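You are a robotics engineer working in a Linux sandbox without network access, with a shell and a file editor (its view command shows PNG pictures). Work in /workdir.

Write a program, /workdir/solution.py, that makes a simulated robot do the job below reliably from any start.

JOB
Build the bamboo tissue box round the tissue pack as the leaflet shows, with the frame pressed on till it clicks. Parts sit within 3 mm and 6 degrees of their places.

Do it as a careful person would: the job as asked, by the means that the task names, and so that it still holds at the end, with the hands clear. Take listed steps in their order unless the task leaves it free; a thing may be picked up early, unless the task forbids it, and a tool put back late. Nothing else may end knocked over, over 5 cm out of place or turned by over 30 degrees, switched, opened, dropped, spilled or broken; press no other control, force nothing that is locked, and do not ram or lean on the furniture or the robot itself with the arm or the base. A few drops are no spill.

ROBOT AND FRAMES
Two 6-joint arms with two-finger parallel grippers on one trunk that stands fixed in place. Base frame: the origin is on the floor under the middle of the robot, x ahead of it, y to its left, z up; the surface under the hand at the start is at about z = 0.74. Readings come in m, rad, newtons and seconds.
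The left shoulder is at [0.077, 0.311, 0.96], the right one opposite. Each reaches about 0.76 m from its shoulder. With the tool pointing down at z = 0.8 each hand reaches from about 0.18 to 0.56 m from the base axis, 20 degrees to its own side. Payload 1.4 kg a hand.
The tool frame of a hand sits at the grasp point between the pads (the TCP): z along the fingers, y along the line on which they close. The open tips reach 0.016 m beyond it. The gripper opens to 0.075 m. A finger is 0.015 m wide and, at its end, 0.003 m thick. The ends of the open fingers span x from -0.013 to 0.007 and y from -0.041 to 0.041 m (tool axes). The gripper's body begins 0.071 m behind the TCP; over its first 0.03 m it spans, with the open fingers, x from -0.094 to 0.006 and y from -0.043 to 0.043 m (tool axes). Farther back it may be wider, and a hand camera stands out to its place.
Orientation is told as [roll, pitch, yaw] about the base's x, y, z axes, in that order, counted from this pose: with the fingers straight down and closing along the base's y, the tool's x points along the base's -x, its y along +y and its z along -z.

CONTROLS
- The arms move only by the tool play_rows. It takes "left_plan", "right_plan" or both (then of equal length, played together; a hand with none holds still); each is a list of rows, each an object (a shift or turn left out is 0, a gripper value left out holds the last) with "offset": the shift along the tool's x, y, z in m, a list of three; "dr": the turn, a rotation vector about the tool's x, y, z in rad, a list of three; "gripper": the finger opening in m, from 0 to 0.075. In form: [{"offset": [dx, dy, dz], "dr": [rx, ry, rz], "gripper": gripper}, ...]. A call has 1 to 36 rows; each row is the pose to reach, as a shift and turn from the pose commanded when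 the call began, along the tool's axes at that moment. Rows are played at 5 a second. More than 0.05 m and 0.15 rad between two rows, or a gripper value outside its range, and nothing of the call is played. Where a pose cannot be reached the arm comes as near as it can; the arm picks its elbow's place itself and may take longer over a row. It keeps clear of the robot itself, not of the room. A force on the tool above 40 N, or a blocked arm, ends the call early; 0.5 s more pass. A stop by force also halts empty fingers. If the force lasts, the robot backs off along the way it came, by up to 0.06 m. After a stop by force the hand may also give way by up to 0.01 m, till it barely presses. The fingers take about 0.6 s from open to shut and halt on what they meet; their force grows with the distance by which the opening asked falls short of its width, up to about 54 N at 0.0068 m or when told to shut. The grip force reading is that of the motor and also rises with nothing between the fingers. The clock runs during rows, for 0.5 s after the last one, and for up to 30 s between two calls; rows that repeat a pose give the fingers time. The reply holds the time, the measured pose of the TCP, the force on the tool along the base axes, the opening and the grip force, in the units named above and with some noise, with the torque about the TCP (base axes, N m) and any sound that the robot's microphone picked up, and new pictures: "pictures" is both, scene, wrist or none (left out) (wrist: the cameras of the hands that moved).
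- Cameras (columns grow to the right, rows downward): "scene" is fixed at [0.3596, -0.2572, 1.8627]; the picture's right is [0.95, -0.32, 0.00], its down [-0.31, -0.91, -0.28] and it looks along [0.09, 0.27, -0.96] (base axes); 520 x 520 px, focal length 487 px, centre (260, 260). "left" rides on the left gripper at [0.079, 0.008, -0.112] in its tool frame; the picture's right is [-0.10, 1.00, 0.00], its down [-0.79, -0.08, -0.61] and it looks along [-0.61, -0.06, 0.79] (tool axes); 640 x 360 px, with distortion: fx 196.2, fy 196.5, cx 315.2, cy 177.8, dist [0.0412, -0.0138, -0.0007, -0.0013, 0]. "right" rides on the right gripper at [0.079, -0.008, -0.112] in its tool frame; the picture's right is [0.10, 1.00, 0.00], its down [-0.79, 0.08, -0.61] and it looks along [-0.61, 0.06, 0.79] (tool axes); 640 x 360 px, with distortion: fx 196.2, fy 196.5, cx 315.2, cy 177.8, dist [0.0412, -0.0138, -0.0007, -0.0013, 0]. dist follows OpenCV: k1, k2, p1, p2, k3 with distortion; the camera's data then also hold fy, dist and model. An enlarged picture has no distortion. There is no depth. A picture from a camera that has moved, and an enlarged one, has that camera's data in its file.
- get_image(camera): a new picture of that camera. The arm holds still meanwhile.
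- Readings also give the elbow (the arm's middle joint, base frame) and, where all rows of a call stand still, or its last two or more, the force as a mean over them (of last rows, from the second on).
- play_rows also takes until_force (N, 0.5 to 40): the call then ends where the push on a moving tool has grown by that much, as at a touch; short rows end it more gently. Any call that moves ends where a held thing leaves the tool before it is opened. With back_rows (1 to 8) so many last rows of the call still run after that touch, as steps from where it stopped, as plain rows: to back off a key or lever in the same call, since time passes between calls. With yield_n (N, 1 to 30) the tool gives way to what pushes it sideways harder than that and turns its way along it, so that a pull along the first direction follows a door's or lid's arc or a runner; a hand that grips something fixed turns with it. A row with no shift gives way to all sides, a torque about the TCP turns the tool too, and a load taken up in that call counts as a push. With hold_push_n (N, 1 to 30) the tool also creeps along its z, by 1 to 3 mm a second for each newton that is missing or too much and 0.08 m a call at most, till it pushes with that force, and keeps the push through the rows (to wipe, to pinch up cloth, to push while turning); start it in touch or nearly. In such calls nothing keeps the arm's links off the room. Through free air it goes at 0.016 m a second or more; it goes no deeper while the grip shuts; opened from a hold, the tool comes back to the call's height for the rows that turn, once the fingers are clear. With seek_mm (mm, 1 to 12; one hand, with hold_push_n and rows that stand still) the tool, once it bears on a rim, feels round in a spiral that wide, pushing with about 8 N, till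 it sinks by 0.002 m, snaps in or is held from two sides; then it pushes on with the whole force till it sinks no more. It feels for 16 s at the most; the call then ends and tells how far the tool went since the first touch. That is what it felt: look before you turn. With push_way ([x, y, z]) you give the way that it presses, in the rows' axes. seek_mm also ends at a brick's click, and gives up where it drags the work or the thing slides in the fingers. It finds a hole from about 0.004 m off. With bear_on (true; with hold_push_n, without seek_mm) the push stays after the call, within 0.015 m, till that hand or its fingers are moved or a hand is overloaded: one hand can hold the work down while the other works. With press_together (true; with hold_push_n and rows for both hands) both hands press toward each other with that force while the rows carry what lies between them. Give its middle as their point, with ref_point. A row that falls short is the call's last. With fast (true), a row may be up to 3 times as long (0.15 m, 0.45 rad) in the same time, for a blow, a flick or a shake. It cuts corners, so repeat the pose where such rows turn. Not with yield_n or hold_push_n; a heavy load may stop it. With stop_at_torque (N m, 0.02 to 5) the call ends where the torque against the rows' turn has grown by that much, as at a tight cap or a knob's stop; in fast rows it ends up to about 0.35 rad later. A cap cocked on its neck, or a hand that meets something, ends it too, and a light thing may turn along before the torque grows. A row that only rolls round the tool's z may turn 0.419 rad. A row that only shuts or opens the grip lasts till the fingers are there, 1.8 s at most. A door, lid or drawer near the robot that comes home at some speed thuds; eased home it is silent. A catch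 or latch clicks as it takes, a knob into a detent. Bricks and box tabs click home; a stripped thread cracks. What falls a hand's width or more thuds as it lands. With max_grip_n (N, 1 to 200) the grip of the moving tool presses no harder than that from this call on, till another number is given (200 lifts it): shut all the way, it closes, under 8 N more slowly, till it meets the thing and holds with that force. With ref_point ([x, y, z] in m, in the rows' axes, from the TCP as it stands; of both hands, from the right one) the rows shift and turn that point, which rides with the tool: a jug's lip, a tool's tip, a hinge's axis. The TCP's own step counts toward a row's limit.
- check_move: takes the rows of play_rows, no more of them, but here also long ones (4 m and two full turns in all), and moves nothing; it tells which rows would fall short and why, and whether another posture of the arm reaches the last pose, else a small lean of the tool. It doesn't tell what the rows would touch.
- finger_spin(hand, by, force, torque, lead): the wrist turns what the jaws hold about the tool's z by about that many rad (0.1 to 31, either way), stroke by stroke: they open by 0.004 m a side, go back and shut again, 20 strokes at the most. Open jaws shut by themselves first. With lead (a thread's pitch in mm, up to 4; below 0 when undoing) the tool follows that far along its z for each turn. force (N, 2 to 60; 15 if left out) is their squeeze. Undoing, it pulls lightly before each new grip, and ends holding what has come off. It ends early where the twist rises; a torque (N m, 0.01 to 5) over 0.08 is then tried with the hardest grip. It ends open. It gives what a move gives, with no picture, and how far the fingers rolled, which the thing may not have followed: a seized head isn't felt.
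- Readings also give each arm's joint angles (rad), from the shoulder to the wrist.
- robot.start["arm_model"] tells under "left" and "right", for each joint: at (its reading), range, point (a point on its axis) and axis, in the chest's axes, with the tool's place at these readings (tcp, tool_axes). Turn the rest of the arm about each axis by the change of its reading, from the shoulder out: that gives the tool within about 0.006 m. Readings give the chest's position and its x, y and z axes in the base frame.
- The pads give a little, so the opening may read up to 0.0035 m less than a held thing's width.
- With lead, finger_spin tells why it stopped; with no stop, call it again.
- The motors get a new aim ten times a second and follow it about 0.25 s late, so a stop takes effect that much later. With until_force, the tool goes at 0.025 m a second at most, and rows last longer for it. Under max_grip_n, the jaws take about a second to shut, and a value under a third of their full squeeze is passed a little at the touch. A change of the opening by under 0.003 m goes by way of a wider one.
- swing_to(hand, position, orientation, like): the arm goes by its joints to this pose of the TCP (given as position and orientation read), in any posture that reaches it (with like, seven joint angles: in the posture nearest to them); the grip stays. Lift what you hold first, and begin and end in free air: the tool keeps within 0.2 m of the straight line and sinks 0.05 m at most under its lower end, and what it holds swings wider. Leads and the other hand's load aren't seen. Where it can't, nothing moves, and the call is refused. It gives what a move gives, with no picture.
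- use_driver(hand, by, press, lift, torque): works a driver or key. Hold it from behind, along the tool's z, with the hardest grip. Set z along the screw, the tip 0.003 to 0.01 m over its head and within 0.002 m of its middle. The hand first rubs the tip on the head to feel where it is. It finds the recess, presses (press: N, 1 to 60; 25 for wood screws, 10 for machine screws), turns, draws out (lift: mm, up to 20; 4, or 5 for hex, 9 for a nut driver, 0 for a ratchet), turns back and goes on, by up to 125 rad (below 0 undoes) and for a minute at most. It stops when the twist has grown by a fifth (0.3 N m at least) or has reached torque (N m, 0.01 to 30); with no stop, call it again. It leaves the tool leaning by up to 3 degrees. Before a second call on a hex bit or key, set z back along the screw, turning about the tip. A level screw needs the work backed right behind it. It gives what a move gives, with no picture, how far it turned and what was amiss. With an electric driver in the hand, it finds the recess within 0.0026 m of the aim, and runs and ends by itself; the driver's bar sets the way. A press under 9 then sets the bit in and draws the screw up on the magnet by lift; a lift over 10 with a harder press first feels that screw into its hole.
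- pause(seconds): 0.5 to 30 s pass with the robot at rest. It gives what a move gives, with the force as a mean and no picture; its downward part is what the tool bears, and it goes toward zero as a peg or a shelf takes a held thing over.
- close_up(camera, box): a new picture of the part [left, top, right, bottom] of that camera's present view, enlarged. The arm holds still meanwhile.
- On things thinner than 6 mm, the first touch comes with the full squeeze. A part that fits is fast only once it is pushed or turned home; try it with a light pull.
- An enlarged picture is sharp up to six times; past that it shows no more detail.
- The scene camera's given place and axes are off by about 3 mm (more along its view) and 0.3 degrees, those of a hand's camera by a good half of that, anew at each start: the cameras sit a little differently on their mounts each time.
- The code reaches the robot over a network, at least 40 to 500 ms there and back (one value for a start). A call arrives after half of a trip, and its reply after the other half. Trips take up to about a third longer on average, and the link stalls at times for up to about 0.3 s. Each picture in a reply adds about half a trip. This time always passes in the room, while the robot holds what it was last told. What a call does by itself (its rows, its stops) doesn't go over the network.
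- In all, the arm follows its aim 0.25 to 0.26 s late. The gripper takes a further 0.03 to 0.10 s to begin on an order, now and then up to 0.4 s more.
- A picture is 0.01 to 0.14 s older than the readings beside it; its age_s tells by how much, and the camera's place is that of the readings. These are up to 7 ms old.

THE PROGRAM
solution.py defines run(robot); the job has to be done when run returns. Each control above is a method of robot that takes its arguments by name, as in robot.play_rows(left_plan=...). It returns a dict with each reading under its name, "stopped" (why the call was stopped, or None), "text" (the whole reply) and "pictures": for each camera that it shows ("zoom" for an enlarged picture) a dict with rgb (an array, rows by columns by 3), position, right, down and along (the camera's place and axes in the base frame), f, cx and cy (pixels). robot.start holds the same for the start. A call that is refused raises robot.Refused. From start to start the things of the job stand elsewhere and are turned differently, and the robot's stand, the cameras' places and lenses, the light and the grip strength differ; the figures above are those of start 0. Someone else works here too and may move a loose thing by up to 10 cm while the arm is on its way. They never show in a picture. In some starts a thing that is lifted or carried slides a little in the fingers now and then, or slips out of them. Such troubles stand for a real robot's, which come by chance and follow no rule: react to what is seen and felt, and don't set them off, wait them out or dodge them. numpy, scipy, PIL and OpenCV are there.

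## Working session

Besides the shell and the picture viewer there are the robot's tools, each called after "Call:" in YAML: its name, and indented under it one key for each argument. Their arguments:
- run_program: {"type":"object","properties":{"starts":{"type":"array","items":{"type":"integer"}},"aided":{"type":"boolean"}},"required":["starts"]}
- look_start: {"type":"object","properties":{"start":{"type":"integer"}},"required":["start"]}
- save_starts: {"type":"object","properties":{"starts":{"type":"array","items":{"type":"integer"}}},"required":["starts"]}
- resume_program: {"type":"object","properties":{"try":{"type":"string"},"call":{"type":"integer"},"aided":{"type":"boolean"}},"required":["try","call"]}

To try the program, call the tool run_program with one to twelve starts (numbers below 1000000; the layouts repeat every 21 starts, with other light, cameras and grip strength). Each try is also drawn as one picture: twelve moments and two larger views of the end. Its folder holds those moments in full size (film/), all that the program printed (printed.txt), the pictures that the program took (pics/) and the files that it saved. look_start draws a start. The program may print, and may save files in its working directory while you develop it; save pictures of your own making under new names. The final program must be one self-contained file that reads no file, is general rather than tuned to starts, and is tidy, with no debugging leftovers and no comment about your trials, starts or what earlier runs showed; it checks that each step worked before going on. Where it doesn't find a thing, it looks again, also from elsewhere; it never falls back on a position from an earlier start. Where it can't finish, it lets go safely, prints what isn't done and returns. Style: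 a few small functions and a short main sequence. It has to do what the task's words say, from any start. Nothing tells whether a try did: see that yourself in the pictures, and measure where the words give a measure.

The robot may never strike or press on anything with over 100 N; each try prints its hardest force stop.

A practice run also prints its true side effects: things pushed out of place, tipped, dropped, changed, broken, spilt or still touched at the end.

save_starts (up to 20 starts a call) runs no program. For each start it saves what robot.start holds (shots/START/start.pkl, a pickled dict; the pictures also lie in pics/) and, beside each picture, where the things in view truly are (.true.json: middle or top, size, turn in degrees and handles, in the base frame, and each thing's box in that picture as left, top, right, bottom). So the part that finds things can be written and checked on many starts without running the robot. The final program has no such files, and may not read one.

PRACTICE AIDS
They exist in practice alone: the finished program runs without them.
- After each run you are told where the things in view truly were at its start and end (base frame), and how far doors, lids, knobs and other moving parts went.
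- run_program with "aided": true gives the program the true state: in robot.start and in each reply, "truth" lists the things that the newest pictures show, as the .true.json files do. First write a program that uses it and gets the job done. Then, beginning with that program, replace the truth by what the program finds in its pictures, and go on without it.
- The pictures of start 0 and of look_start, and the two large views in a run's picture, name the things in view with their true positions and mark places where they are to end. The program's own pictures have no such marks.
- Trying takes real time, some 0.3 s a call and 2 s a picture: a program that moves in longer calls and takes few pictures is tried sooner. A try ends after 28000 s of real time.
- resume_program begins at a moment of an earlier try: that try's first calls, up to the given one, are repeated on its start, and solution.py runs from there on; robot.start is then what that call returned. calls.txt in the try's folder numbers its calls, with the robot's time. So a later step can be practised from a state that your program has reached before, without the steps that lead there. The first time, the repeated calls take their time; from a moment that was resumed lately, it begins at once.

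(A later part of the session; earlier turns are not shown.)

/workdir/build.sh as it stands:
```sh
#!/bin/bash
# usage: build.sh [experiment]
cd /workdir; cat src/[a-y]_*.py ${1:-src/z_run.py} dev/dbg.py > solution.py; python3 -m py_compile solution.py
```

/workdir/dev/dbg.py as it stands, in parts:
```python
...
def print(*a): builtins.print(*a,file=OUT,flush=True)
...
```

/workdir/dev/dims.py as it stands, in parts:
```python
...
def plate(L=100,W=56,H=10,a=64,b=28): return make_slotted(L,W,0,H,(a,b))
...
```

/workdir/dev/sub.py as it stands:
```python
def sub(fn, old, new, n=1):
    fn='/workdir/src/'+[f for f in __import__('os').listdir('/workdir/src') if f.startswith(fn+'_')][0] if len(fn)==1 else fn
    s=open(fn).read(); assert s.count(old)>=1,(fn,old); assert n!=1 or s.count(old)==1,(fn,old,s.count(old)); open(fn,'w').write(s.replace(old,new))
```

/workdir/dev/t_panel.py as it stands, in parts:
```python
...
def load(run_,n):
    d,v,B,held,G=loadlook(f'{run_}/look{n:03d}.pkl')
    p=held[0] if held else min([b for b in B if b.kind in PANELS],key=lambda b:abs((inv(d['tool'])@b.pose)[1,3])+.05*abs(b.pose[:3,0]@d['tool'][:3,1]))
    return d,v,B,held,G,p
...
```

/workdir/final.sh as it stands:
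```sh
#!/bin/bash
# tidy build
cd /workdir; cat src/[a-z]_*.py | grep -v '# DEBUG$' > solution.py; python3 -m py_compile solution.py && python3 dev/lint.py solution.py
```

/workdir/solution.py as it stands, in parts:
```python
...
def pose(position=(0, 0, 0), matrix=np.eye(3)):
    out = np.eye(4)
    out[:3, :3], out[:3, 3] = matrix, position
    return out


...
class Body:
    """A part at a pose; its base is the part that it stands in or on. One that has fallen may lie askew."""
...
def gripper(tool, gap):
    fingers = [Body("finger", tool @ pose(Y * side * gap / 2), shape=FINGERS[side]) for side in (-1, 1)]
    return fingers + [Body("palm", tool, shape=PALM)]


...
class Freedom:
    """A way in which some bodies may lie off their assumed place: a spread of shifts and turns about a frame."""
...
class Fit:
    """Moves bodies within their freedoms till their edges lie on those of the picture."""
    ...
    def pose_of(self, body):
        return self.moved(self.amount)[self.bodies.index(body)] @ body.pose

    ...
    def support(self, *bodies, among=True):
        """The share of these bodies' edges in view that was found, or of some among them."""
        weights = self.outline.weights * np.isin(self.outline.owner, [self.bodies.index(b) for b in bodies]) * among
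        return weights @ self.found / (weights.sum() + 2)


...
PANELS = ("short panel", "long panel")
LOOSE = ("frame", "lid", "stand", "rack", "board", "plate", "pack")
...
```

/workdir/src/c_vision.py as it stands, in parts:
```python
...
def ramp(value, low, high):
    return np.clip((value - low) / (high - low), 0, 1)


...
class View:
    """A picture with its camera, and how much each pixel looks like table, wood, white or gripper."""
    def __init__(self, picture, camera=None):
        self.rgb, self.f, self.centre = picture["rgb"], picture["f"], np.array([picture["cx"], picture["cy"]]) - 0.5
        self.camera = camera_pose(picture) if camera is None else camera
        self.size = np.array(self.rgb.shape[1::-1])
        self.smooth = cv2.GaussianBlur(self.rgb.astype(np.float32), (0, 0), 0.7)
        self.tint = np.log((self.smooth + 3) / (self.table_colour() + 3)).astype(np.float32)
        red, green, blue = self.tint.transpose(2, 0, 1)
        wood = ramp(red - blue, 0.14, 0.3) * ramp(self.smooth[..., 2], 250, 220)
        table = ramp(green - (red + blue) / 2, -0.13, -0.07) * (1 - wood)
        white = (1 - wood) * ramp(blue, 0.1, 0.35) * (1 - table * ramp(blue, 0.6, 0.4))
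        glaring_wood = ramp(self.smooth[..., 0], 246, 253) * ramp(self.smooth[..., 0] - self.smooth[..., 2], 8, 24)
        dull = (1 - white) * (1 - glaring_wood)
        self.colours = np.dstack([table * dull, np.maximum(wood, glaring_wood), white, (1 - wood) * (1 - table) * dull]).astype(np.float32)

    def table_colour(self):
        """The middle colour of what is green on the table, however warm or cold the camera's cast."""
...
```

View /tmp/a.jpg

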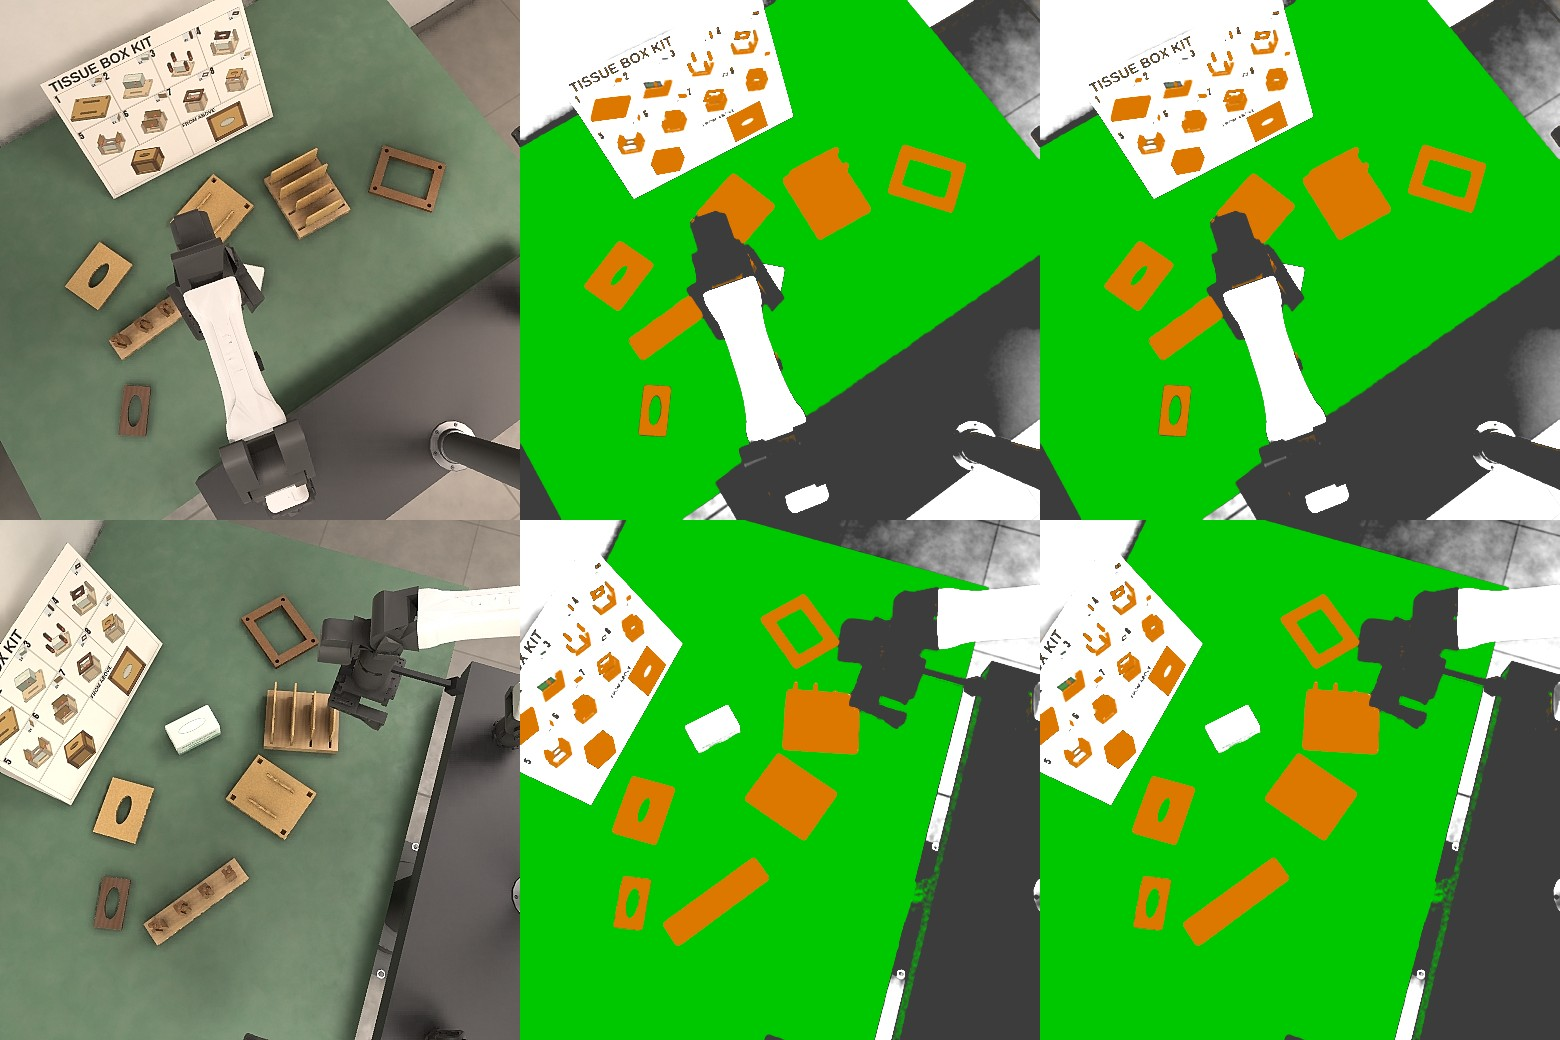

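```bash
cd /workdir; export OMP_NUM_THREADS=1 OPENBLAS_NUM_THREADS=1; python3 - <<'E'
exec(open('dev/sub.py').read())
sub('c','''        self.tint = np.log((self.smooth + 3) / (self.table_colour() + 3)).astype(np.float32)
''','''        ground = self.table_colour()
        self.tint = np.log((self.smooth + 3) / (ground + 3)).astype(np.float32)
''')
sub('c','''        glaring_wood = ramp(self.smooth[..., 0], 246, 253) * ramp(self.smooth[..., 0] - self.smooth[..., 2], 8, 24)
''','''        overexposed = ramp(ground[1], 140, 170) * ramp(self.smooth[..., 0], 246, 253)
        glaring_wood = overexposed * ramp(self.smooth[..., 0] - self.smooth[..., 2], 8, 24)
''')
E
./final.sh; cat > /tmp/s3.py <<'E'
import sys,pickle,glob; sys.path[:0]=['.','dev']
import numpy as np, solution as N, solution_050 as O
R=[]
for f in glob.glob('shots/*/start.pkl'):
    p=pickle.load(open(f,'rb'))['pictures']
    R.append((int((np.abs(N.View(p['scene']).colours-O.View(p['scene']).colours).max(2)>.3).sum()),f.split('/')[1],[int(N.View(p[c]).table_colour()[1]) for c in ('scene','left','right')]))
print(sorted(R)[::-1][:8]); print(sorted(R,key=lambda r:-max(r[2][1:]))[:10]); print(sorted(R,key=lambda r:min(r[2][1:]))[:10])
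G=pickle.load(open('/tmp/gl0.pkl','rb'))+pickle.load(open('/tmp/gl1.pkl','rb'))
for f,g,(o,a) in G:
    gain=max([y[2]-x[2] for x,y in zip(o,a) if x[3]>25]+[0])
    if gain>.1:
        d=pickle.load(open(f,'rb')); v=N.View(dict(rgb=d['rgb'],f=d['f'],cx=d['centre'][0]+.5,cy=d['centre'][1]+.5),d['camera'])
        print(f[5:],round(gain,2),int(v.table_colour()[1]),end='; ')
E
python3 /tmp/s3.py
```

```text
2180 lines; longest 140 ; prints 2
[(1680, '6', [161, 130, 137]), (0, '9', [108, 117, 99]), (0, '8', [142, 125, 128]), (0, '7', [108, 118, 108]), (0, '5', [117, 110, 105]), (0, '40', [119, 144, 149]), (0, '4', [121, 128, 112]), (0, '39', [124, 140, 127])]
[(0, '238', [124, 162, 136]), (0, '206', [125, 160, 118]), (0, '201', [119, 159, 147]), (0, '0', [136, 159, 143]), (0, '22', [122, 145, 156]), (0, '247', [121, 153, 130]), (0, '207', [129, 122, 150]), (0, '40', [119, 144, 149]), (0, '214', [126, 137, 147]), (0, '241', [116, 147, 141])]
[(0, '235', [98, 116, 88]), (0, '24', [91, 114, 93]), (0, '224', [107, 94, 98]), (0, '36', [104, 95, 101]), (0, '37', [105, 108, 95]), (0, '246', [116, 96, 117]), (0, '248', [120, 107, 97]), (0, '10', [96, 97, 100]), (0, '259', [116, 97, 117]), (0, '16', [99, 98, 97])]
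051_start432/look001.pkl 0.25 237; 051_start432/look003.pkl 0.3 247; 051_start432/look005.pkl 0.53 238; 051_start432/look013.pkl 0.26 230; 051_start432/look015.pkl 0.24 232; 051_start432/look017.pkl 0.37 228; 051_start432/look023.pkl 0.52 236; 051_start432/look025.pkl 0.55 229; 032_start134/look085.pkl 0.15 161; 032_start150/look048.pkl 0.39 203; 038_start318/look072.pkl 0.18 142; 051_start432/look014.pkl 0.41 248; 033_start171/look091.pkl 0.41 155; 051_start432/look024.pkl 0.56 229; 045_start346/look097.pkl 0.25 171; 032_start150/look046.pkl 0.37 197; 040_start344/look091.pkl 0.19 146; 051_start432/look005.pkl 0.52 238; 032_start150/look034.pkl 0.23 216; 051_start432/look026.pkl 0.46 237; 032_start150/look035.pkl 0.21 215; 032_start150/look101.pkl 0.12 198; 040_start344/look097.pkl 0.26 133; 046_start346/look067.pkl 0.17 160; 032_start150/look105.pkl 0.35 180; 046_start360/look124.pkl 0.21 125; 051_start432/look004.pkl 0.19 245; 051_start432/look006.pkl 0.4 254; 051_start432/look012.pkl 0.63 247; 051_start432/look014.pkl 0.42 248; 051_start432/look016.pkl 0.16 206; 051_start432/look024.pkl 0.56 229; 051_start432/look026.pkl 0.46 237; 051_start432/look028.pkl 0.16 189; 051_start432/look006.pkl 0.39 254; 032_start150/look025.pkl 0.2 211; 031_start135/look098.pkl 0.5 169; 046_start360/look109.pkl 0.36 156; 040_start324/look085.pkl 0.13 142; 032_start150/look076.pkl 0.11 175; 046_start346/look091.pkl 0.25 167; 051_start432/look015.pkl 0.24 232; 040_start344/look089.pkl 0.29 150; 051_start432/look004.pkl 0.19 245; 051_start432/look001.pkl 0.25 237; 045_start346/look063.pkl 0.14 157; 046_start346/look084.pkl 0.15 158; 051_start432/look012.pkl 0.63 247; 051_start432/look025.pkl 0.53 229; 051_start432/look023.pkl 0.5 236; 046_start360/look108.pkl 0.17 165; 051_start432/look016.pkl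 0.16 206; 032_start150/look041.pkl 0.12 195; 051_start432/look028.pkl 0.17 189; 032_start150/look004.pkl 0.1 193; 032_start150/look103.pkl 0.18 178; 032_start150/look026.pkl 0.32 194; 032_start150/look042.pkl 0.18 216; 032_start150/look036.pkl 0.26 205; 051_start432/look003.pkl 0.3 247; 
```

```bash
cd /workdir; sed -i 's/ramp(ground\[1\], 140, 170)/ramp(ground[1], 130, 160)/' src/c_vision.py; ./final.sh; ./build.sh; df -h /workdir | tail -1
```

```text
2180 lines; longest 140 ; prints 2
/dev/vda        252G   21G   61G  26% /
```

Call:
run_program:
  starts: [432,434,435,436,437,438,439,440,441,442,443,444]

```text
start 432: the program ran to its end; ended at 953 s after 507 calls; force stops 0; side effects: none; picture: runs/052_start432/film.png
truly, at the start (base frame, m): floor board middle [0.322, -0.024, 0.751], turned 163.0 degrees; grooved post middle [0.49, 0.313, 0.794], turned -75.0 degrees; grooved post middle [0.504, 0.26, 0.794], turned 15.0 degrees; grooved post middle [0.518, 0.207, 0.794], turned 15.0 degrees; grooved post middle [0.532, 0.153, 0.794], turned 105.0 degrees; short panel middle [0.488, -0.198, 0.783], turned -88.0 degrees; short panel middle [0.53, -0.197, 0.783], turned -88.0 degrees; long panel middle [0.572, -0.195, 0.783], turned -88.0 degrees; long panel middle [0.614, -0.193, 0.783], turned -88.0 degrees; tissue pack middle [0.665, 0.33, 0.765], turned 145.0 degrees; press plate middle [0.503, 0.452, 0.745], turned 81.0 degrees; slotted lid middle [0.621, 0.013, 0.747], turned -101.0 degrees; box frame middle [0.614, -0.364, 0.746], turned -84.0 degrees; post stand middle [0.511, 0.233, 0.749], turned -75.0 degrees
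truly, at the end (base frame, m): floor board middle [0.298, 0.002, 0.751], turned -135.0 degrees; grooved post middle [0.287, -0.078, 0.792], turned -135.0 degrees; short panel middle [0.252, -0.043, 0.793], turned 135.0 degrees; short panel middle [0.342, 0.047, 0.793], turned 135.0 degrees; long panel middle [0.332, -0.033, 0.793], turned 45.0 degrees; long panel middle [0.263, 0.036, 0.793], turned 45.0 degrees; tissue pack middle [0.298, 0.001, 0.781], turned 45.0 degrees; press plate middle [0.297, 0.001, 0.811], turned 45.0 degrees; slotted lid middle [0.298, 0.001, 0.844], turned -135.0 degrees; box frame middle [0.298, 0.002, 0.837], turned -135.0 degrees

start 434: the program ran to its end; ended at 975 s after 481 calls; force stops 0; side effects: none; picture: runs/052_start434/film.png
truly, at the start (base frame, m): floor board middle [0.385, -0.03, 0.751], turned 101.0 degrees; grooved post middle [0.465, 0.427, 0.794], turned -90.0 degrees; grooved post middle [0.465, 0.372, 0.794], turned 0.0 degrees; grooved post middle [0.465, 0.317, 0.794], turned 0.0 degrees; grooved post middle [0.465, 0.262, 0.794], turned 90.0 degrees; short panel middle [0.537, -0.106, 0.783], turned -60.0 degrees; short panel middle [0.574, -0.085, 0.783], turned -60.0 degrees; long panel middle [0.61, -0.064, 0.783], turned -60.0 degrees; long panel middle [0.647, -0.043, 0.783], turned -60.0 degrees; tissue pack middle [0.422, 0.159, 0.765], turned 140.0 degrees; press plate middle [0.546, 0.309, 0.745], turned 88.0 degrees; slotted lid middle [0.649, 0.379, 0.747], turned -88.0 degrees; box frame middle [0.549, -0.305, 0.746], turned 20.0 degrees; post stand middle [0.465, 0.345, 0.749], turned -90.0 degrees; panel rack middle [0.592, -0.074, 0.75], turned -60.0 degrees
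truly, at the end (base frame, m): floor board middle [0.295, 0.003, 0.751], turned -135.0 degrees; grooved post middle [0.284, -0.077, 0.792], turned -135.0 degrees; grooved post middle [0.375, 0.013, 0.792], turned -45.0 degrees; short panel middle [0.25, -0.042, 0.793], turned 135.0 degrees; short panel middle [0.341, 0.048, 0.793], turned 135.0 degrees; long panel middle [0.33, -0.032, 0.793], turned -135.0 degrees; long panel middle [0.26, 0.038, 0.793], turned -135.0 degrees; tissue pack middle [0.296, 0.003, 0.781], turned -135.0 degrees; press plate middle [0.293, 0.002, 0.811], turned -135.0 degrees; slotted lid middle [0.296, 0.003, 0.844], turned 45.0 degrees; box frame middle [0.295, 0.003, 0.837], turned 45.0 degrees

start 435: the program ran to its end; ended at 903 s after 562 calls; force stops 0; side effects: none; picture: runs/052_start435/film.png
truly, at the start (base frame, m): floor board middle [0.478, -0.103, 0.751], turned -151.0 degrees; grooved post middle [0.52, 0.195, 0.794], turned -78.0 degrees; grooved post middle [0.532, 0.141, 0.794], turned 12.0 degrees; grooved post middle [0.544, 0.087, 0.794], turned 12.0 degrees; grooved post middle [0.556, 0.034, 0.794], turned 102.0 degrees; short panel middle [0.394, -0.307, 0.783], turned -79.0 degrees; short panel middle [0.436, -0.298, 0.783], turned -79.0 degrees; long panel middle [0.477, -0.29, 0.783], turned -79.0 degrees; long panel middle [0.518, -0.282, 0.783], turned -79.0 degrees; tissue pack middle [0.678, -0.037, 0.765], turned 49.0 degrees; press plate middle [0.278, 0.019, 0.745], turned -54.0 degrees; slotted lid middle [0.752, 0.171, 0.747], turned -106.0 degrees; box frame middle [0.43, -0.457, 0.746], turned 177.0 degrees; panel rack middle [0.456, -0.294, 0.75], turned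 -79.0 degrees; post stand middle [0.538, 0.114, 0.749], turned -78.0 degrees
truly, at the end (base frame, m): floor board middle [0.298, -0.001, 0.751], turned -135.0 degrees; grooved post middle [0.287, -0.081, 0.792], turned -135.0 degrees; grooved post middle [0.378, 0.009, 0.792], turned -45.0 degrees; grooved post middle [0.308, 0.079, 0.792], turned 45.0 degrees; grooved post middle [0.218, -0.012, 0.792], turned 134.0 degrees; short panel middle [0.253, -0.047, 0.793], turned 135.0 degrees; short panel middle [0.344, 0.044, 0.793], turned 135.0 degrees; long panel middle [0.333, -0.036, 0.793], turned 45.0 degrees; long panel middle [0.263, 0.033, 0.793], turned 45.0 degrees; tissue pack middle [0.298, -0.002, 0.781], turned 45.0 degrees; press plate middle [0.296, -0.002, 0.811], turned 45.0 degrees; slotted lid middle [0.298, 0.0, 0.844], turned -135.0 degrees; box frame middle [0.298, -0.001, 0.837], turned -135.0 degrees

start 436: the program ran to its end; ended at 916 s after 558 calls; force stops 0; side effects: none; picture: runs/052_start436/film.png
truly, at the start (base frame, m): floor board middle [0.581, 0.128, 0.751], turned 157.0 degrees; grooved post middle [0.463, 0.452, 0.794], turned -99.0 degrees; grooved post middle [0.455, 0.398, 0.794], turned -9.0 degrees; grooved post middle [0.447, 0.344, 0.794], turned -9.0 degrees; grooved post middle [0.439, 0.289, 0.794], turned 81.0 degrees; short panel middle [0.463, -0.08, 0.783], turned -91.0 degrees; short panel middle [0.505, -0.081, 0.783], turned -91.0 degrees; long panel middle [0.547, -0.081, 0.783], turned -91.0 degrees; long panel middle [0.589, -0.082, 0.783], turned -91.0 degrees; tissue pack middle [0.415, 0.186, 0.765], turned -85.0 degrees; press plate middle [0.711, 0.362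, 0.745], turned 24.0 degrees; slotted lid middle [0.76, 0.052, 0.747], turned 97.0 degrees; box frame middle [0.567, -0.287, 0.746], turned 94.0 degrees; panel rack middle [0.526, -0.081, 0.75], turned -91.0 degrees; post stand middle [0.451, 0.371, 0.749], turned -99.0 degrees
truly, at the end (base frame, m): floor board middle [0.3, 0.001, 0.751], turned 45.0 degrees; grooved post middle [0.221, -0.01, 0.792], turned 135.0 degrees; grooved post middle [0.38, 0.012, 0.792], turned -45.0 degrees; grooved post middle [0.29, -0.079, 0.792], turned -136.0 degrees; grooved post middle [0.311, 0.081, 0.792], turned 45.0 degrees; short panel middle [0.346, 0.047, 0.793], turned -44.0 degrees; short panel middle [0.256, -0.045, 0.793], turned -45.0 degrees; long panel middle [0.267, 0.036, 0.793], turned -135.0 degrees; long panel middle [0.336, -0.033, 0.793], turned -134.0 degrees; tissue pack middle [0.299, 0.0, 0.781], turned -135.0 degrees; press plate middle [0.3, 0.002, 0.811], turned -135.0 degrees; slotted lid middle [0.301, 0.001, 0.844], turned 45.0 degrees; box frame middle [0.3, 0.001, 0.837], turned 45.0 degrees

start 437: the program ran to its end; ended at 810 s after 481 calls; force stops 0; side effects: none; picture: runs/052_start437/film.png
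truly, at the start (base frame, m): floor board middle [0.619, -0.023, 0.751], turned 118.0 degrees; grooved post middle [0.457, 0.354, 0.794], turned -110.0 degrees; grooved post middle [0.439, 0.302, 0.794], turned -20.0 degrees; grooved post middle [0.42, 0.25, 0.794], turned -20.0 degrees; grooved post middle [0.402, 0.198, 0.794], turned 70.0 degrees; short panel middle [0.451, -0.218, 0.783], turned -94.0 degrees; short panel middle [0.492, -0.221, 0.783], turned -94.0 degrees; long panel middle [0.534, -0.224, 0.783], turned -94.0 degrees; long panel middle [0.576, -0.228, 0.783], turned -94.0 degrees; tissue pack middle [0.565, 0.184, 0.765], turned 135.0 degrees; press plate middle [0.678, 0.44, 0.745], turned -180.0 degrees; slotted lid middle [0.71, 0.16, 0.747], turned 93.0 degrees; box frame middle [0.477, -0.422, 0.746], turned 19.0 degrees; post stand middle [0.429, 0.276, 0.749], turned -110.0 degrees
truly, at the end (base frame, m): floor board middle [0.307, 0.003, 0.751], turned -135.0 degrees; grooved post middle [0.227, -0.008, 0.792], turned 134.0 degrees; grooved post middle [0.387, 0.013, 0.792], turned -45.0 degrees; grooved post middle [0.297, -0.078, 0.792], turned -135.0 degrees; short panel middle [0.263, -0.043, 0.793], turned 135.0 degrees; short panel middle [0.352, 0.047, 0.793], turned 135.0 degrees; long panel middle [0.341, -0.032, 0.793], turned 45.0 degrees; long panel middle [0.273, 0.036, 0.793], turned 45.0 degrees; tissue pack middle [0.307, 0.003, 0.781], turned -135.0 degrees; press plate middle [0.307, 0.003, 0.811], turned 45.0 degrees; slotted lid middle [0.307, 0.002, 0.844], turned -135.0 degrees; box frame middle [0.307, 0.003, 0.837], turned 45.0 degrees

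start 438: the program ran to its end; ended at 751 s after 453 calls; force stops 0; side effects: none; picture: runs/052_start438/film.png
truly, at the start (base frame, m): floor board middle [0.46, 0.102, 0.751], turned 74.0 degrees; grooved post middle [0.496, 0.41, 0.794], turned -87.0 degrees; grooved post middle [0.499, 0.355, 0.794], turned 3.0 degrees; grooved post middle [0.502, 0.3, 0.794], turned 3.0 degrees; grooved post middle [0.506, 0.245, 0.794], turned 93.0 degrees; short panel middle [0.452, -0.095, 0.783], turned -90.0 degrees; short panel middle [0.494, -0.095, 0.783], turned -90.0 degrees; long panel middle [0.536, -0.095, 0.783], turned -90.0 degrees; long panel middle [0.578, -0.095, 0.783], turned -90.0 degrees; tissue pack middle [0.683, 0.307, 0.765], turned -19.0 degrees; press plate middle [0.609, 0.494, 0.745], turned 78.0 degrees; slotted lid middle [0.664, 0.147, 0.747], turned 69.0 degrees; box frame middle [0.582, -0.296, 0.746], turned 143.0 degrees; post stand middle [0.501, 0.327, 0.749], turned -87.0 degrees; panel rack middle [0.515, -0.095, 0.75], turned -90.0 degrees
truly, at the end (base frame, m): floor board middle [0.297, -0.005, 0.751], turned 45.0 degrees; grooved post middle [0.286, -0.084, 0.792], turned -136.0 degrees; grooved post middle [0.378, 0.005, 0.792], turned -45.0 degrees; grooved post middle [0.308, 0.076, 0.792], turned 45.0 degrees; grooved post middle [0.217, -0.014, 0.792], turned 134.0 degrees; short panel middle [0.253, -0.05, 0.793], turned 134.0 degrees; short panel middle [0.343, 0.04, 0.793], turned 135.0 degrees; long panel middle [0.333, -0.04, 0.793], turned 45.0 degrees; long panel middle [0.264, 0.03, 0.793], turned -135.0 degrees; tissue pack middle [0.297, -0.004, 0.781], turned -135.0 degrees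; press plate middle [0.298, -0.004, 0.811], turned -135.0 degrees; slotted lid middle [0.298, -0.004, 0.844], turned 45.0 degrees; box frame middle [0.297, -0.005, 0.837], turned -135.0 degrees

start 439: the program ran to its end; ended at 840 s after 460 calls; force stops 0; side effects: none; picture: runs/052_start439/film.png
truly, at the start (base frame, m): floor board middle [0.613, 0.123, 0.751], turned 107.0 degrees; grooved post middle [0.472, 0.428, 0.794], turned -87.0 degrees; grooved post middle [0.475, 0.373, 0.794], turned 3.0 degrees; grooved post middle [0.478, 0.318, 0.794], turned 3.0 degrees; grooved post middle [0.482, 0.263, 0.794], turned 93.0 degrees; short panel middle [0.47, -0.078, 0.783], turned -93.0 degrees; short panel middle [0.512, -0.08, 0.783], turned -93.0 degrees; long panel middle [0.554, -0.083, 0.783], turned -93.0 degrees; long panel middle [0.596, -0.085, 0.783], turned -93.0 degrees; tissue pack middle [0.455, 0.154, 0.765], turned -134.0 degrees; press plate middle [0.342, 0.485, 0.745], turned -37.0 degrees; slotted lid middle [0.631, 0.405, 0.747], turned 112.0 degrees; box frame middle [0.44, -0.299, 0.746], turned 38.0 degrees; post stand middle [0.477, 0.345, 0.749], turned -87.0 degrees
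truly, at the end (base frame, m): floor board middle [0.31, 0.0, 0.751], turned 45.0 degrees; grooved post middle [0.32, 0.08, 0.792], turned 45.0 degrees; grooved post middle [0.3, -0.08, 0.792], turned -133.0 degrees; grooved post middle [0.39, 0.011, 0.792], turned -45.0 degrees; grooved post middle [0.23, -0.011, 0.793], turned 135.0 degrees; short panel middle [0.355, 0.046, 0.793], turned -45.0 degrees; short panel middle [0.265, -0.045, 0.793], turned -45.0 degrees; long panel middle [0.275, 0.035, 0.793], turned -135.0 degrees; long panel middle [0.345, -0.034, 0.793], turned -135.0 degrees; tissue pack middle [0.31, 0.0, 0.781], turned 45.0 degrees; press plate middle [0.309, 0.0, 0.811], turned -135.0 degrees; slotted lid middle [0.31, 0.001, 0.844], turned 45.0 degrees; box frame middle [0.31, 0.0, 0.837], turned 45.0 degrees

start 440: the program ran to its end; ended at 1161 s after 531 calls; force stops 0; side effects: none; picture: runs/052_start440/film.png
truly, at the start (base frame, m): floor board middle [0.555, 0.115, 0.751], turned 175.0 degrees; grooved post middle [0.414, 0.321, 0.794], turned -97.0 degrees; grooved post middle [0.407, 0.266, 0.794], turned -7.0 degrees; grooved post middle [0.4, 0.212, 0.794], turned -7.0 degrees; grooved post middle [0.393, 0.157, 0.794], turned 83.0 degrees; short panel middle [0.464, -0.118, 0.783], turned -95.0 degrees; short panel middle [0.506, -0.122, 0.783], turned -95.0 degrees; long panel middle [0.548, -0.125, 0.783], turned -95.0 degrees; long panel middle [0.59, -0.129, 0.783], turned -95.0 degrees; tissue pack middle [0.694, -0.008, 0.765], turned -1.0 degrees; press plate middle [0.591, 0.352, 0.745], turned -179.0 degrees; slotted lid middle [0.761, 0.178, 0.747], turned -89.0 degrees; box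 frame middle [0.477, -0.349, 0.746], turned 21.0 degrees; panel rack middle [0.527, -0.124, 0.75], turned -95.0 degrees; post stand middle [0.403, 0.239, 0.749], turned -97.0 degrees
truly, at the end (base frame, m): floor board middle [0.305, 0.007, 0.751], turned -135.0 degrees; grooved post middle [0.225, -0.003, 0.792], turned 135.0 degrees; grooved post middle [0.316, 0.087, 0.792], turned 45.0 degrees; grooved post middle [0.385, 0.018, 0.793], turned -45.0 degrees; grooved post middle [0.294, -0.072, 0.792], turned -135.0 degrees; short panel middle [0.26, -0.038, 0.793], turned 135.0 degrees; short panel middle [0.35, 0.053, 0.793], turned 135.0 degrees; long panel middle [0.34, -0.027, 0.793], turned -135.0 degrees; long panel middle [0.27, 0.042, 0.793], turned -135.0 degrees; tissue pack middle [0.305, 0.006, 0.781], turned 45.0 degrees; press plate middle [0.305, 0.006, 0.811], turned -135.0 degrees; slotted lid middle [0.305, 0.008, 0.844], turned 45.0 degrees; box frame middle [0.305, 0.007, 0.837], turned 45.0 degrees

start 441: the program ran to its end; ended at 923 s after 497 calls; force stops 0; side effects: none; picture: runs/052_start441/film.png
truly, at the start (base frame, m): floor board middle [0.537, 0.045, 0.751], turned 155.0 degrees; grooved post middle [0.408, 0.348, 0.794], turned -77.0 degrees; grooved post middle [0.421, 0.294, 0.794], turned 13.0 degrees; grooved post middle [0.434, 0.241, 0.794], turned 13.0 degrees; grooved post middle [0.446, 0.187, 0.794], turned 103.0 degrees; short panel middle [0.464, -0.153, 0.783], turned -115.0 degrees; short panel middle [0.503, -0.17, 0.783], turned -115.0 degrees; long panel middle [0.541, -0.188, 0.783], turned -115.0 degrees; long panel middle [0.579, -0.205, 0.783], turned -115.0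 degrees; tissue pack middle [0.717, 0.124, 0.765], turned 113.0 degrees; press plate middle [0.554, 0.342, 0.745], turned -4.0 degrees; slotted lid middle [0.758, -0.108, 0.747], turned 142.0 degrees; box frame middle [0.564, -0.369, 0.746], turned 174.0 degrees; post stand middle [0.427, 0.268, 0.749], turned -77.0 degrees; panel rack middle [0.522, -0.179, 0.75], turned -115.0 degrees
truly, at the end (base frame, m): floor board middle [0.298, -0.005, 0.751], turned 46.0 degrees; grooved post middle [0.288, -0.085, 0.792], turned -134.0 degrees; grooved post middle [0.378, 0.006, 0.792], turned -45.0 degrees; grooved post middle [0.308, 0.074, 0.792], turned 47.0 degrees; grooved post middle [0.218, -0.017, 0.792], turned 136.0 degrees; short panel middle [0.254, -0.051, 0.793], turned 136.0 degrees; short panel middle [0.343, 0.04, 0.793], turned 136.0 degrees; long panel middle [0.333, -0.039, 0.793], turned -134.0 degrees; long panel middle [0.263, 0.029, 0.793], turned -134.0 degrees; tissue pack middle [0.298, -0.005, 0.781], turned 46.0 degrees; press plate middle [0.297, -0.006, 0.811], turned 46.0 degrees; slotted lid middle [0.299, -0.006, 0.844], turned -134.0 degrees; box frame middle [0.298, -0.005, 0.837], turned -134.0 degrees

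start 442: the program ran to its end; ended at 1004 s after 611 calls; force stops 0; side effects: none; picture: runs/052_start442/film.png
truly, at the start (base frame, m): floor board middle [0.604, -0.033, 0.751], turned 111.0 degrees; grooved post middle [0.478, 0.292, 0.794], turned -102.0 degrees; grooved post middle [0.466, 0.238, 0.794], turned -12.0 degrees; grooved post middle [0.455, 0.184, 0.794], turned -12.0 degrees; grooved post middle [0.443, 0.13, 0.794], turned 78.0 degrees; short panel middle [0.412, -0.225, 0.783], turned -88.0 degrees; short panel middle [0.454, -0.224, 0.783], turned -88.0 degrees; long panel middle [0.496, -0.222, 0.783], turned -88.0 degrees; long panel middle [0.538, -0.22, 0.783], turned -88.0 degrees; tissue pack middle [0.737, -0.093, 0.765], turned 89.0 degrees; press plate middle [0.749, 0.349, 0.745], turned -169.0 degrees; slotted lid middle [0.708, 0.226, 0.747], turned 93.0 degrees; box frame middle [0.583, -0.405, 0.746], turned -85.0 degrees; panel rack middle [0.475, -0.223, 0.75], turned -88.0 degrees; post stand middle [0.461, 0.211, 0.749], turned -102.0 degrees
truly, at the end (base frame, m): floor board middle [0.301, 0.004, 0.751], turned -135.0 degrees; grooved post middle [0.221, -0.006, 0.792], turned 134.0 degrees; grooved post middle [0.313, 0.084, 0.792], turned 45.0 degrees; grooved post middle [0.381, 0.014, 0.792], turned -45.0 degrees; grooved post middle [0.29, -0.076, 0.792], turned -136.0 degrees; short panel middle [0.256, -0.041, 0.793], turned 135.0 degrees; short panel middle [0.347, 0.048, 0.793], turned 135.0 degrees; long panel middle [0.336, -0.031, 0.793], turned 44.0 degrees; long panel middle [0.268, 0.039, 0.793], turned 45.0 degrees; tissue pack middle [0.3, 0.003, 0.781], turned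 45.0 degrees; press plate middle [0.302, 0.004, 0.811], turned -135.0 degrees; slotted lid middle [0.301, 0.004, 0.844], turned -135.0 degrees; box frame middle [0.301, 0.004, 0.837], turned 44.0 degrees

start 443: the program ran to its end; ended at 1034 s after 494 calls; force stops 0; side effects: none; picture: runs/052_start443/film.png
truly, at the start (base frame, m): floor board middle [0.474, -0.057, 0.751], turned 163.0 degrees; grooved post middle [0.599, 0.261, 0.794], turned -126.0 degrees; grooved post middle [0.567, 0.217, 0.794], turned -36.0 degrees; grooved post middle [0.534, 0.172, 0.794], turned -36.0 degrees; grooved post middle [0.502, 0.127, 0.794], turned 54.0 degrees; short panel middle [0.401, -0.255, 0.783], turned -76.0 degrees; short panel middle [0.441, -0.245, 0.783], turned -76.0 degrees; long panel middle [0.482, -0.235, 0.783], turned -76.0 degrees; long panel middle [0.523, -0.225, 0.783], turned -76.0 degrees; tissue pack middle [0.678, -0.143, 0.765], turned 47.0 degrees; press plate middle [0.711, 0.251, 0.745], turned 101.0 degrees; slotted lid middle [0.759, 0.066, 0.747], turned -88.0 degrees; box frame middle [0.575, -0.442, 0.746], turned -40.0 degrees; panel rack middle [0.462, -0.24, 0.75], turned -76.0 degrees; post stand middle [0.55, 0.194, 0.749], turned -126.0 degrees
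truly, at the end (base frame, m): floor board middle [0.309, -0.004, 0.751], turned -135.0 degrees; grooved post middle [0.389, 0.007, 0.792], turned -44.0 degrees; grooved post middle [0.299, -0.084, 0.792], turned -135.0 degrees; short panel middle [0.265, -0.05, 0.793], turned 135.0 degrees; short panel middle [0.355, 0.041, 0.793], turned 135.0 degrees; long panel middle [0.345, -0.039, 0.793], turned 45.0 degrees; long panel middle [0.276, 0.031, 0.793], turned 45.0 degrees; tissue pack middle [0.309, -0.005, 0.781], turned 45.0 degrees; press plate middle [0.31, -0.004, 0.811], turned -135.0 degrees; slotted lid middle [0.31, -0.004, 0.844], turned 44.0 degrees; box frame middle [0.309, -0.004, 0.837], turned 45.0 degrees

start 444: the program ran to its end; ended at 897 s after 470 calls; force stops 0; side effects: none; picture: runs/052_start444/film.png
truly, at the start (base frame, m): floor board middle [0.401, 0.035, 0.751], turned 2.0 degrees; grooved post middle [0.443, 0.337, 0.794], turned -124.0 degrees; grooved post middle [0.413, 0.291, 0.794], turned -34.0 degrees; grooved post middle [0.382, 0.245, 0.794], turned -34.0 degrees; grooved post middle [0.352, 0.199, 0.794], turned 56.0 degrees; short panel middle [0.476, -0.187, 0.783], turned -98.0 degrees; short panel middle [0.517, -0.193, 0.783], turned -98.0 degrees; long panel middle [0.559, -0.199, 0.783], turned -98.0 degrees; long panel middle [0.6, -0.205, 0.783], turned -98.0 degrees; tissue pack middle [0.615, 0.457, 0.765], turned 98.0 degrees; press plate middle [0.586, 0.324, 0.745], turned 4.0 degrees; slotted lid middle [0.694, 0.028, 0.747], turned -40.0 degrees; box frame middle [0.527, -0.429, 0.746], turned 5.0 degrees; post stand middle [0.397, 0.268, 0.749], turned -124.0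 degrees; panel rack middle [0.538, -0.196, 0.75], turned -98.0 degrees
truly, at the end (base frame, m): floor board middle [0.298, 0.0, 0.751], turned 45.0 degrees; grooved post middle [0.219, -0.011, 0.792], turned 134.0 degrees; grooved post middle [0.309, 0.08, 0.792], turned 46.0 degrees; grooved post middle [0.378, 0.011, 0.792], turned -45.0 degrees; grooved post middle [0.288, -0.08, 0.792], turned -135.0 degrees; short panel middle [0.253, -0.045, 0.793], turned 135.0 degrees; short panel middle [0.344, 0.045, 0.793], turned 135.0 degrees; long panel middle [0.333, -0.034, 0.793], turned -135.0 degrees; long panel middle [0.264, 0.034, 0.793], turned 45.0 degrees; tissue pack middle [0.298, -0.001, 0.781], turned -135.0 degrees; press plate middle [0.298, 0.0, 0.811], turned 45.0 degrees; slotted lid middle [0.299, 0.0, 0.844], turned 45.0 degrees; box frame middle [0.298, 0.0, 0.837], turned 45.0 degrees
```

```bash
cd /workdir; cat runs/052_start*/printed.txt; for d in runs/052_start*; do echo "== $d $(grep -c heard $d/out.txt) heard"; grep -h "TROUBLE\|PRESS" $d/out.txt | cut -c1-100 | tr '\n' ';'; echo; grep -ho "heard[^']*" $d/out.txt | tr '\n' ';'; echo; grep "SEATED plate\|SEATED pack" $d/out.txt | tr '\n' ';'; echo; done
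```

```text
== runs/052_start432 1 heard

heard: snap;
SEATED pack True [ 0.2 -0.7  0.1 -0.  -0.1 -0.1];SEATED plate True [-0.2  0.2 -0.6 -0.  -0.  -0. ];
== runs/052_start434 1 heard
TROUBLE the board is not where it was;
heard: snap;
SEATED pack True [ 0.9 -0.1  0.3 -0.4 -0.4  0.2];SEATED plate True [-0.4  0.6 -0.7  0.  -0.1 -0.1];
== runs/052_start435 1 heard
TROUBLE the post does not sit in its place;TROUBLE the plate does not sit in its place;
heard: snap;
SEATED pack True [ 0.5 -0.7  0.1 -0.  -0.3  0. ];SEATED plate True [-0.7 -2.6 -0.4 -0.3 -0.2 -0.4];SEATED plate True [-0.8 -2.6 -0.6 -0.4 -0.2 -0.3];SEATED plate True [-1.4  0.5 -0.3 -0.1  0.3 -0.2];
== runs/052_start436 3 heard
TROUBLE the post slipped out;TROUBLE the post faces another way;TROUBLE the lid slipped out;
heard: thud;heard: snap;heard: thud;
SEATED pack True [ 1.5 -0.3  0.2 -0.5 -0.4 -0.1];SEATED plate True [ 0.3 -0.7 -0.3 -0.3  0.8 -0. ];
== runs/052_start437 1 heard
TROUBLE the board is not where it was;
heard: snap;
SEATED pack True [ 0.1  0.3  0.2 -0.1 -0.3  0. ];SEATED plate True [-0.   0.7 -0.  -0.2  0.  -0.1];
== runs/052_start438 1 heard

heard: snap;
SEATED pack True [ 0.6 -0.2  0.3 -0.2 -0.4 -0.1];SEATED plate True [ 0.8  0.3  0.1  0.2 -0.2  0.1];
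== runs/052_start439 1 heard

heard: snap;
SEATED pack True [ 0.3 -0.   0.1 -0.1 -0.4 -0.2];SEATED plate True [ 1.2 -0.3 -0.1 -0.  -0.1 -0.2];
== runs/052_start440 1 heard
TROUBLE the plate does not sit in its place;TROUBLE the short panel slipped out;
heard: snap;
SEATED pack True [-0.9 -1.1  0.4 -0.3 -0.3 -0.4];SEATED plate True [-0.7 -3.7 -0.1 -0.1 -0.   0.2];SEATED plate True [-0.5 -3.7 -0.3  0.1 -0.1  0.2];SEATED plate True [ 0.1 -0.6 -0.5  0.1  0.  -0.1];
== runs/052_start441 1 heard
TROUBLE the board slipped out;TROUBLE the plate has been moved;
heard: snap;
SEATED pack True [-0.3 -0.2  0.2 -0.2 -0.4  0.5];SEATED plate True [-0.2 -0.5 -0.9 -0.3 -0.3 -0.1];
== runs/052_start442 1 heard
PRESS (0, 0.0495, 0.012);
heard: snap;
SEATED pack True [-1.1 -0.4 -0.1  0.1 -0.1  0.2];SEATED plate True [ 1.1 -0.4 -0.1  0.2  0.1  0.1];
== runs/052_start443 1 heard
TROUBLE something lies under the lid;
heard: snap;
SEATED pack True [-1.2 -0.6  0.2 -0.3  0.  -0.1];SEATED plate True [ 0.3 -0.2 -0.3  1.1  0.  -0.1];
== runs/052_start444 1 heard

heard: snap;
SEATED pack True [-0.5  0.1  0.3 -0.3 -0.1  0.2];SEATED plate True [ 1.   0.1 -0.8 -0.2 -0.   0.1];
```

```bash
cd /workdir; export OMP_NUM_THREADS=1 OPENBLAS_NUM_THREADS=1; ./final.sh; cp solution.py dev/solution_052.py; cat > dev/t_plate.py <<'E'
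import sys,pickle,glob; sys.path.insert(0,'dev')
from solution_052 import *
np.set_printoptions(precision=1,suppress=True,linewidth=200)
for run in sys.argv[1:]:
  print(run)
  for f in sorted(glob.glob(f'runs/{run}/look*.pkl')):
    d=pickle.load(open(f,'rb'))
    if not any(b[0]=='plate' and b[3]=='board' for b in d['bodies']): continue
    v=View(dict(rgb=d['rgb'],f=d['f'],cx=d['centre'][0]+.5,cy=d['centre'][1]+.5),d['camera'])
    B=[(Body(b[0],b[1]),b[3]) for b in d['bodies'] if b[0] in LOOSE+PANELS+('post',)]
    board=[b for b,_ in B if b.kind=='board'][0]; plate=[b for b,_ in B if b.kind=='plate'][0]
    if norm(board.pose[:2,3]-d['tool'][:2,3])>.1: continue
    fit=Fit(v,[b for b,_ in B]+gripper(d['tool'],d['gap']),[Freedom([plate],plate.pose,(.002,.002,.0003,.003,.003,.04))])
    w=fit.outline.weights[fit.outline.owner==fit.bodies.index(plate)].sum()
    if w>25: print('  ',f[-7:-4],d['hand'][0],round(fit.support(plate),2),int(w),'off(base)',(fit.pose_of(plate)-board.pose)[:2,3]*1000,'cam',(d['camera']-board.pose)[:3,3]*1000//1)
E
python3 dev/t_plate.py 052_start434 052_start435; grep -A28 "===== plate" runs/052_start434/out.txt | grep -v "^    #" | cut -c1-200 | tail -12;  grep -B12 "SEATED plate" runs/052_start434/out.txt | cut -c1-200
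```

```text
2180 lines; longest 140 ; prints 2
052_start434
   053 l 0.83 133 off(base) [-1.  -0.1] cam [-64. -51. 222.]
   057 r 0.88 158 off(base) [-1.2 -0.5] cam [-93. -16. 316.]
   058 r 0.84 158 off(base) [-1.2 -0.5] cam [-91. -15. 295.]
   059 r 0.86 151 off(base) [-0.7 -0.3] cam [-89. -17. 242.]
   066 r 0.81 136 off(base) [-1.1 -0.7] cam [ -4.  75. 317.]
   067 r 0.81 155 off(base) [-0.9 -0.4] cam [  0.  78. 299.]
   068 r 0.87 150 off(base) [-1.  -0.5] cam [  0.  74. 243.]
   072 l 0.73 107 off(base) [-0.6 -1. ] cam [141.  61. 217.]
   073 l 0.79 120 off(base) [-0.9 -0.4] cam [139.  61. 197.]
   074 l 0.75 99 off(base) [-1.1 -0.1] cam [141.  59. 142.]
   081 r 0.74 132 off(base) [-1.4 -0.2] cam [-90. -28. 303.]
   082 r 0.71 138 off(base) [-1.2 -0.3] cam [-86. -28. 284.]
   083 r 0.61 142 off(base) [-1.3 -0.5] cam [-86. -30. 227.]
   087 r 0.57 88 off(base) [-1.2 -0.6] cam [-104.  -46.  234.]
   088 r 0.57 100 off(base) [-1.7 -0.8] cam [-103.  -44.  213.]
   089 r 0.51 112 off(base) [-1.7 -0.7] cam [-103.  -48.  227.]
   100 l 0.41 32 off(base) [-3.  -4.7] cam [ 43.  69. 260.]
052_start435
   073 l 0.86 137 off(base) [ 1.3 -2.4] cam [-64. -49. 224.]
   074 l 0.88 143 off(base) [ 1.3 -2.3] cam [-65. -48. 252.]
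   082 l 0.85 131 off(base) [-1.4 -0.6] cam [-67. -50. 224.]
   086 r 0.81 123 off(base) [-2.6 -0.4] cam [ 13. -93. 304.]
   087 r 0.81 135 off(base) [-2.4 -0.7] cam [ 15. -94. 283.]
   088 r 0.83 159 off(base) [-2.3 -0.5] cam [ 16. -96. 231.]
   092 r 0.8 134 off(base) [-2.3 -0.6] cam [105.  -3. 301.]
   093 r 0.77 148 off(base) [-2.8 -0.9] cam [105.  -4. 281.]
   094 r 0.75 153 off(base) [-3.  -1.1] cam [107.  -4. 231.]
   098 r 0.63 136 off(base) [-2.  -0.5] cam [-15. -96. 301.]
   099 r 0.64 139 off(base) [-2.2 -0.8] cam [-15. -97. 284.]
   100 r 0.75 139 off(base) [-2.5 -0.6] cam [-13. -98. 231.]
   104 r 0.71 133 off(base) [-2.  -0.2] cam [-86. -27. 302.]
   105 r 0.68 140 off(base) [-2.  -0.5] cam [-83. -28. 282.]
   106 r 0.62 147 off(base) [-1.6 -1.3] cam [-83. -29. 231.]
   110 r 0.59 103 off(base) [-2.4 -0.3] cam [-82. -27. 254.]
   111 r 0.57 107 off(base) [-2.8 -0.1] cam [-83. -27. 234.]
   112 r 0.81 94 off(base) [-2.4 -0.4] cam [-82. -27. 250.]
   123 l 0.66 28 off(base) [-1.2 -0.6] cam [-84. -28. 263.]
  look048 l tool [ 0.2 -0.   0.8 -0.3  0.1  0.2] | plate 0.92/127 [-0.1  0.1  0.   0.   0.  -0. ]
  look049 l tool [-0.3  0.2  0.6  0.1 -0.2 -0. ] | plate 0.96/158 [ 0.1  0.1  0.   0.  -0.   0. ]
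   at [-1.  -0.5  0.3  0.  -0.  -0. ] plate -0.9 0
   wide plate 0.9 0.9 1.5 [-0.2  0.1 -0.7  0.2  0.2  0.1]
  look050 l tool [-0.1 -0.2 -0.5 -0.   0.  -0. ] | plate 0.90/149 [ 0.  -0.3  0.6  0.1  0.2 -0.1]
   wide plate 0.79 0.79 0.9 [-0.5 -0.1  0.   0.1 -0.1  0. ]
  look051 l tool [ 0.4  0.1  0.4 -0.2  0.1  0. ] | board 0.97/74 [-0.2 -0.1  0.   0.  -0.   0.1] | plate 0.79/123 [ 0.4  0.2  0.  -0.  -0.1 -0. ]
   wide plate 0.73 0.73 0.6 [-0.4 -0.1 -0.   0.1  0.1  0.1]
  look052 l tool [ 1.1  0.6  0.4 -0.   0.1  0.2] | board 0.97/72 [-0.4 -0.2  0.   0.  -0.   0. ] | plate 0.73/124 [ 0.4  0.2  0.  -0.1  0.  -0.1]
   tried [-0.5  0.9  0. ] grip [-0.2 -0.1  0.3  0.1  0.1  0.1]
   down -2 top -0.2 off [0. 0. 0.] [-0.1  0.6 -0.4 -0.1  0.3  0.2] [-0.3  1.9  6.1]
   down -2 top -0.1 off [0. 0. 0.] [-0.1  0.5 -0.3 -0.1  0.3  0.2] [-0.87  1.25  5.72]
    #236 t461.0 play_ l n5  [0.2963, 0.0055, 0.831] F [0.1, 1.2, 0.0] gap 0.0549 58.1 
   wide plate 0.73 0.73 0.6 [-0.4 -0.1 -0.   0.1  0.1  0.1]
  look052 l tool [ 1.1  0.6  0.4 -0.   0.1  0.2] | board 0.97/72 [-0.4 -0.2  0.   0.  -0.   0. ] | plate 0.73/124 [ 0.4  0.2  0.  -0.1  0.  -0.1]
    #239 t464.8 play_ l n2  [0.2944, 0.0057, 0.8258] F [0.1, -0.2, 1.3] gap 0.0549 58.2 
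   tried [-0.5  0.9  0. ] grip [-0.2 -0.1  0.3  0.1  0.1  0.1]
    #240 t466.1 play_ l n2  [0.2949, 0.0057, 0.8238] F [-0.3, 1.9, 6.1] gap 0.0549 57.9 
   down -2 top -0.2 off [0. 0. 0.] [-0.1  0.6 -0.4 -0.1  0.3  0.2] [-0.3  1.9  6.1]
    #241 t467.1 play_ l n1 {'until_force': 15} [0.295, 0.0057, 0.8239] F [-1.1, 1.0, 4.7] gap 0.0549 58.0 
   down -2 top -0.1 off [0. 0. 0.] [-0.1  0.5 -0.3 -0.1  0.3  0.2] [-0.87  1.25  5.72]
    #242 t468.4 play_ l n1  [0.295, 0.0055, 0.8216] F [-0.5, 1.6, 0.2] gap 0.066 0.0 
    #243 t469.9 play_ l n3  [0.2931, 0.0057, 0.851] F [-0.8, -0.3, -1.7] gap 0.066 0.0 
  look053 l tool [ 0.2  0.  -0.8 -0.2  0.2  0. ] | board 0.97/104 [ 0.3 -0.1 -0.   0.  -0.   0.1] | plate 0.83/134 [-0.5  0.  -0.7  0.1 -0.1 -0.1]
SEATED plate True [-0.4  0.6 -0.7  0.  -0.1 -0.1]
```

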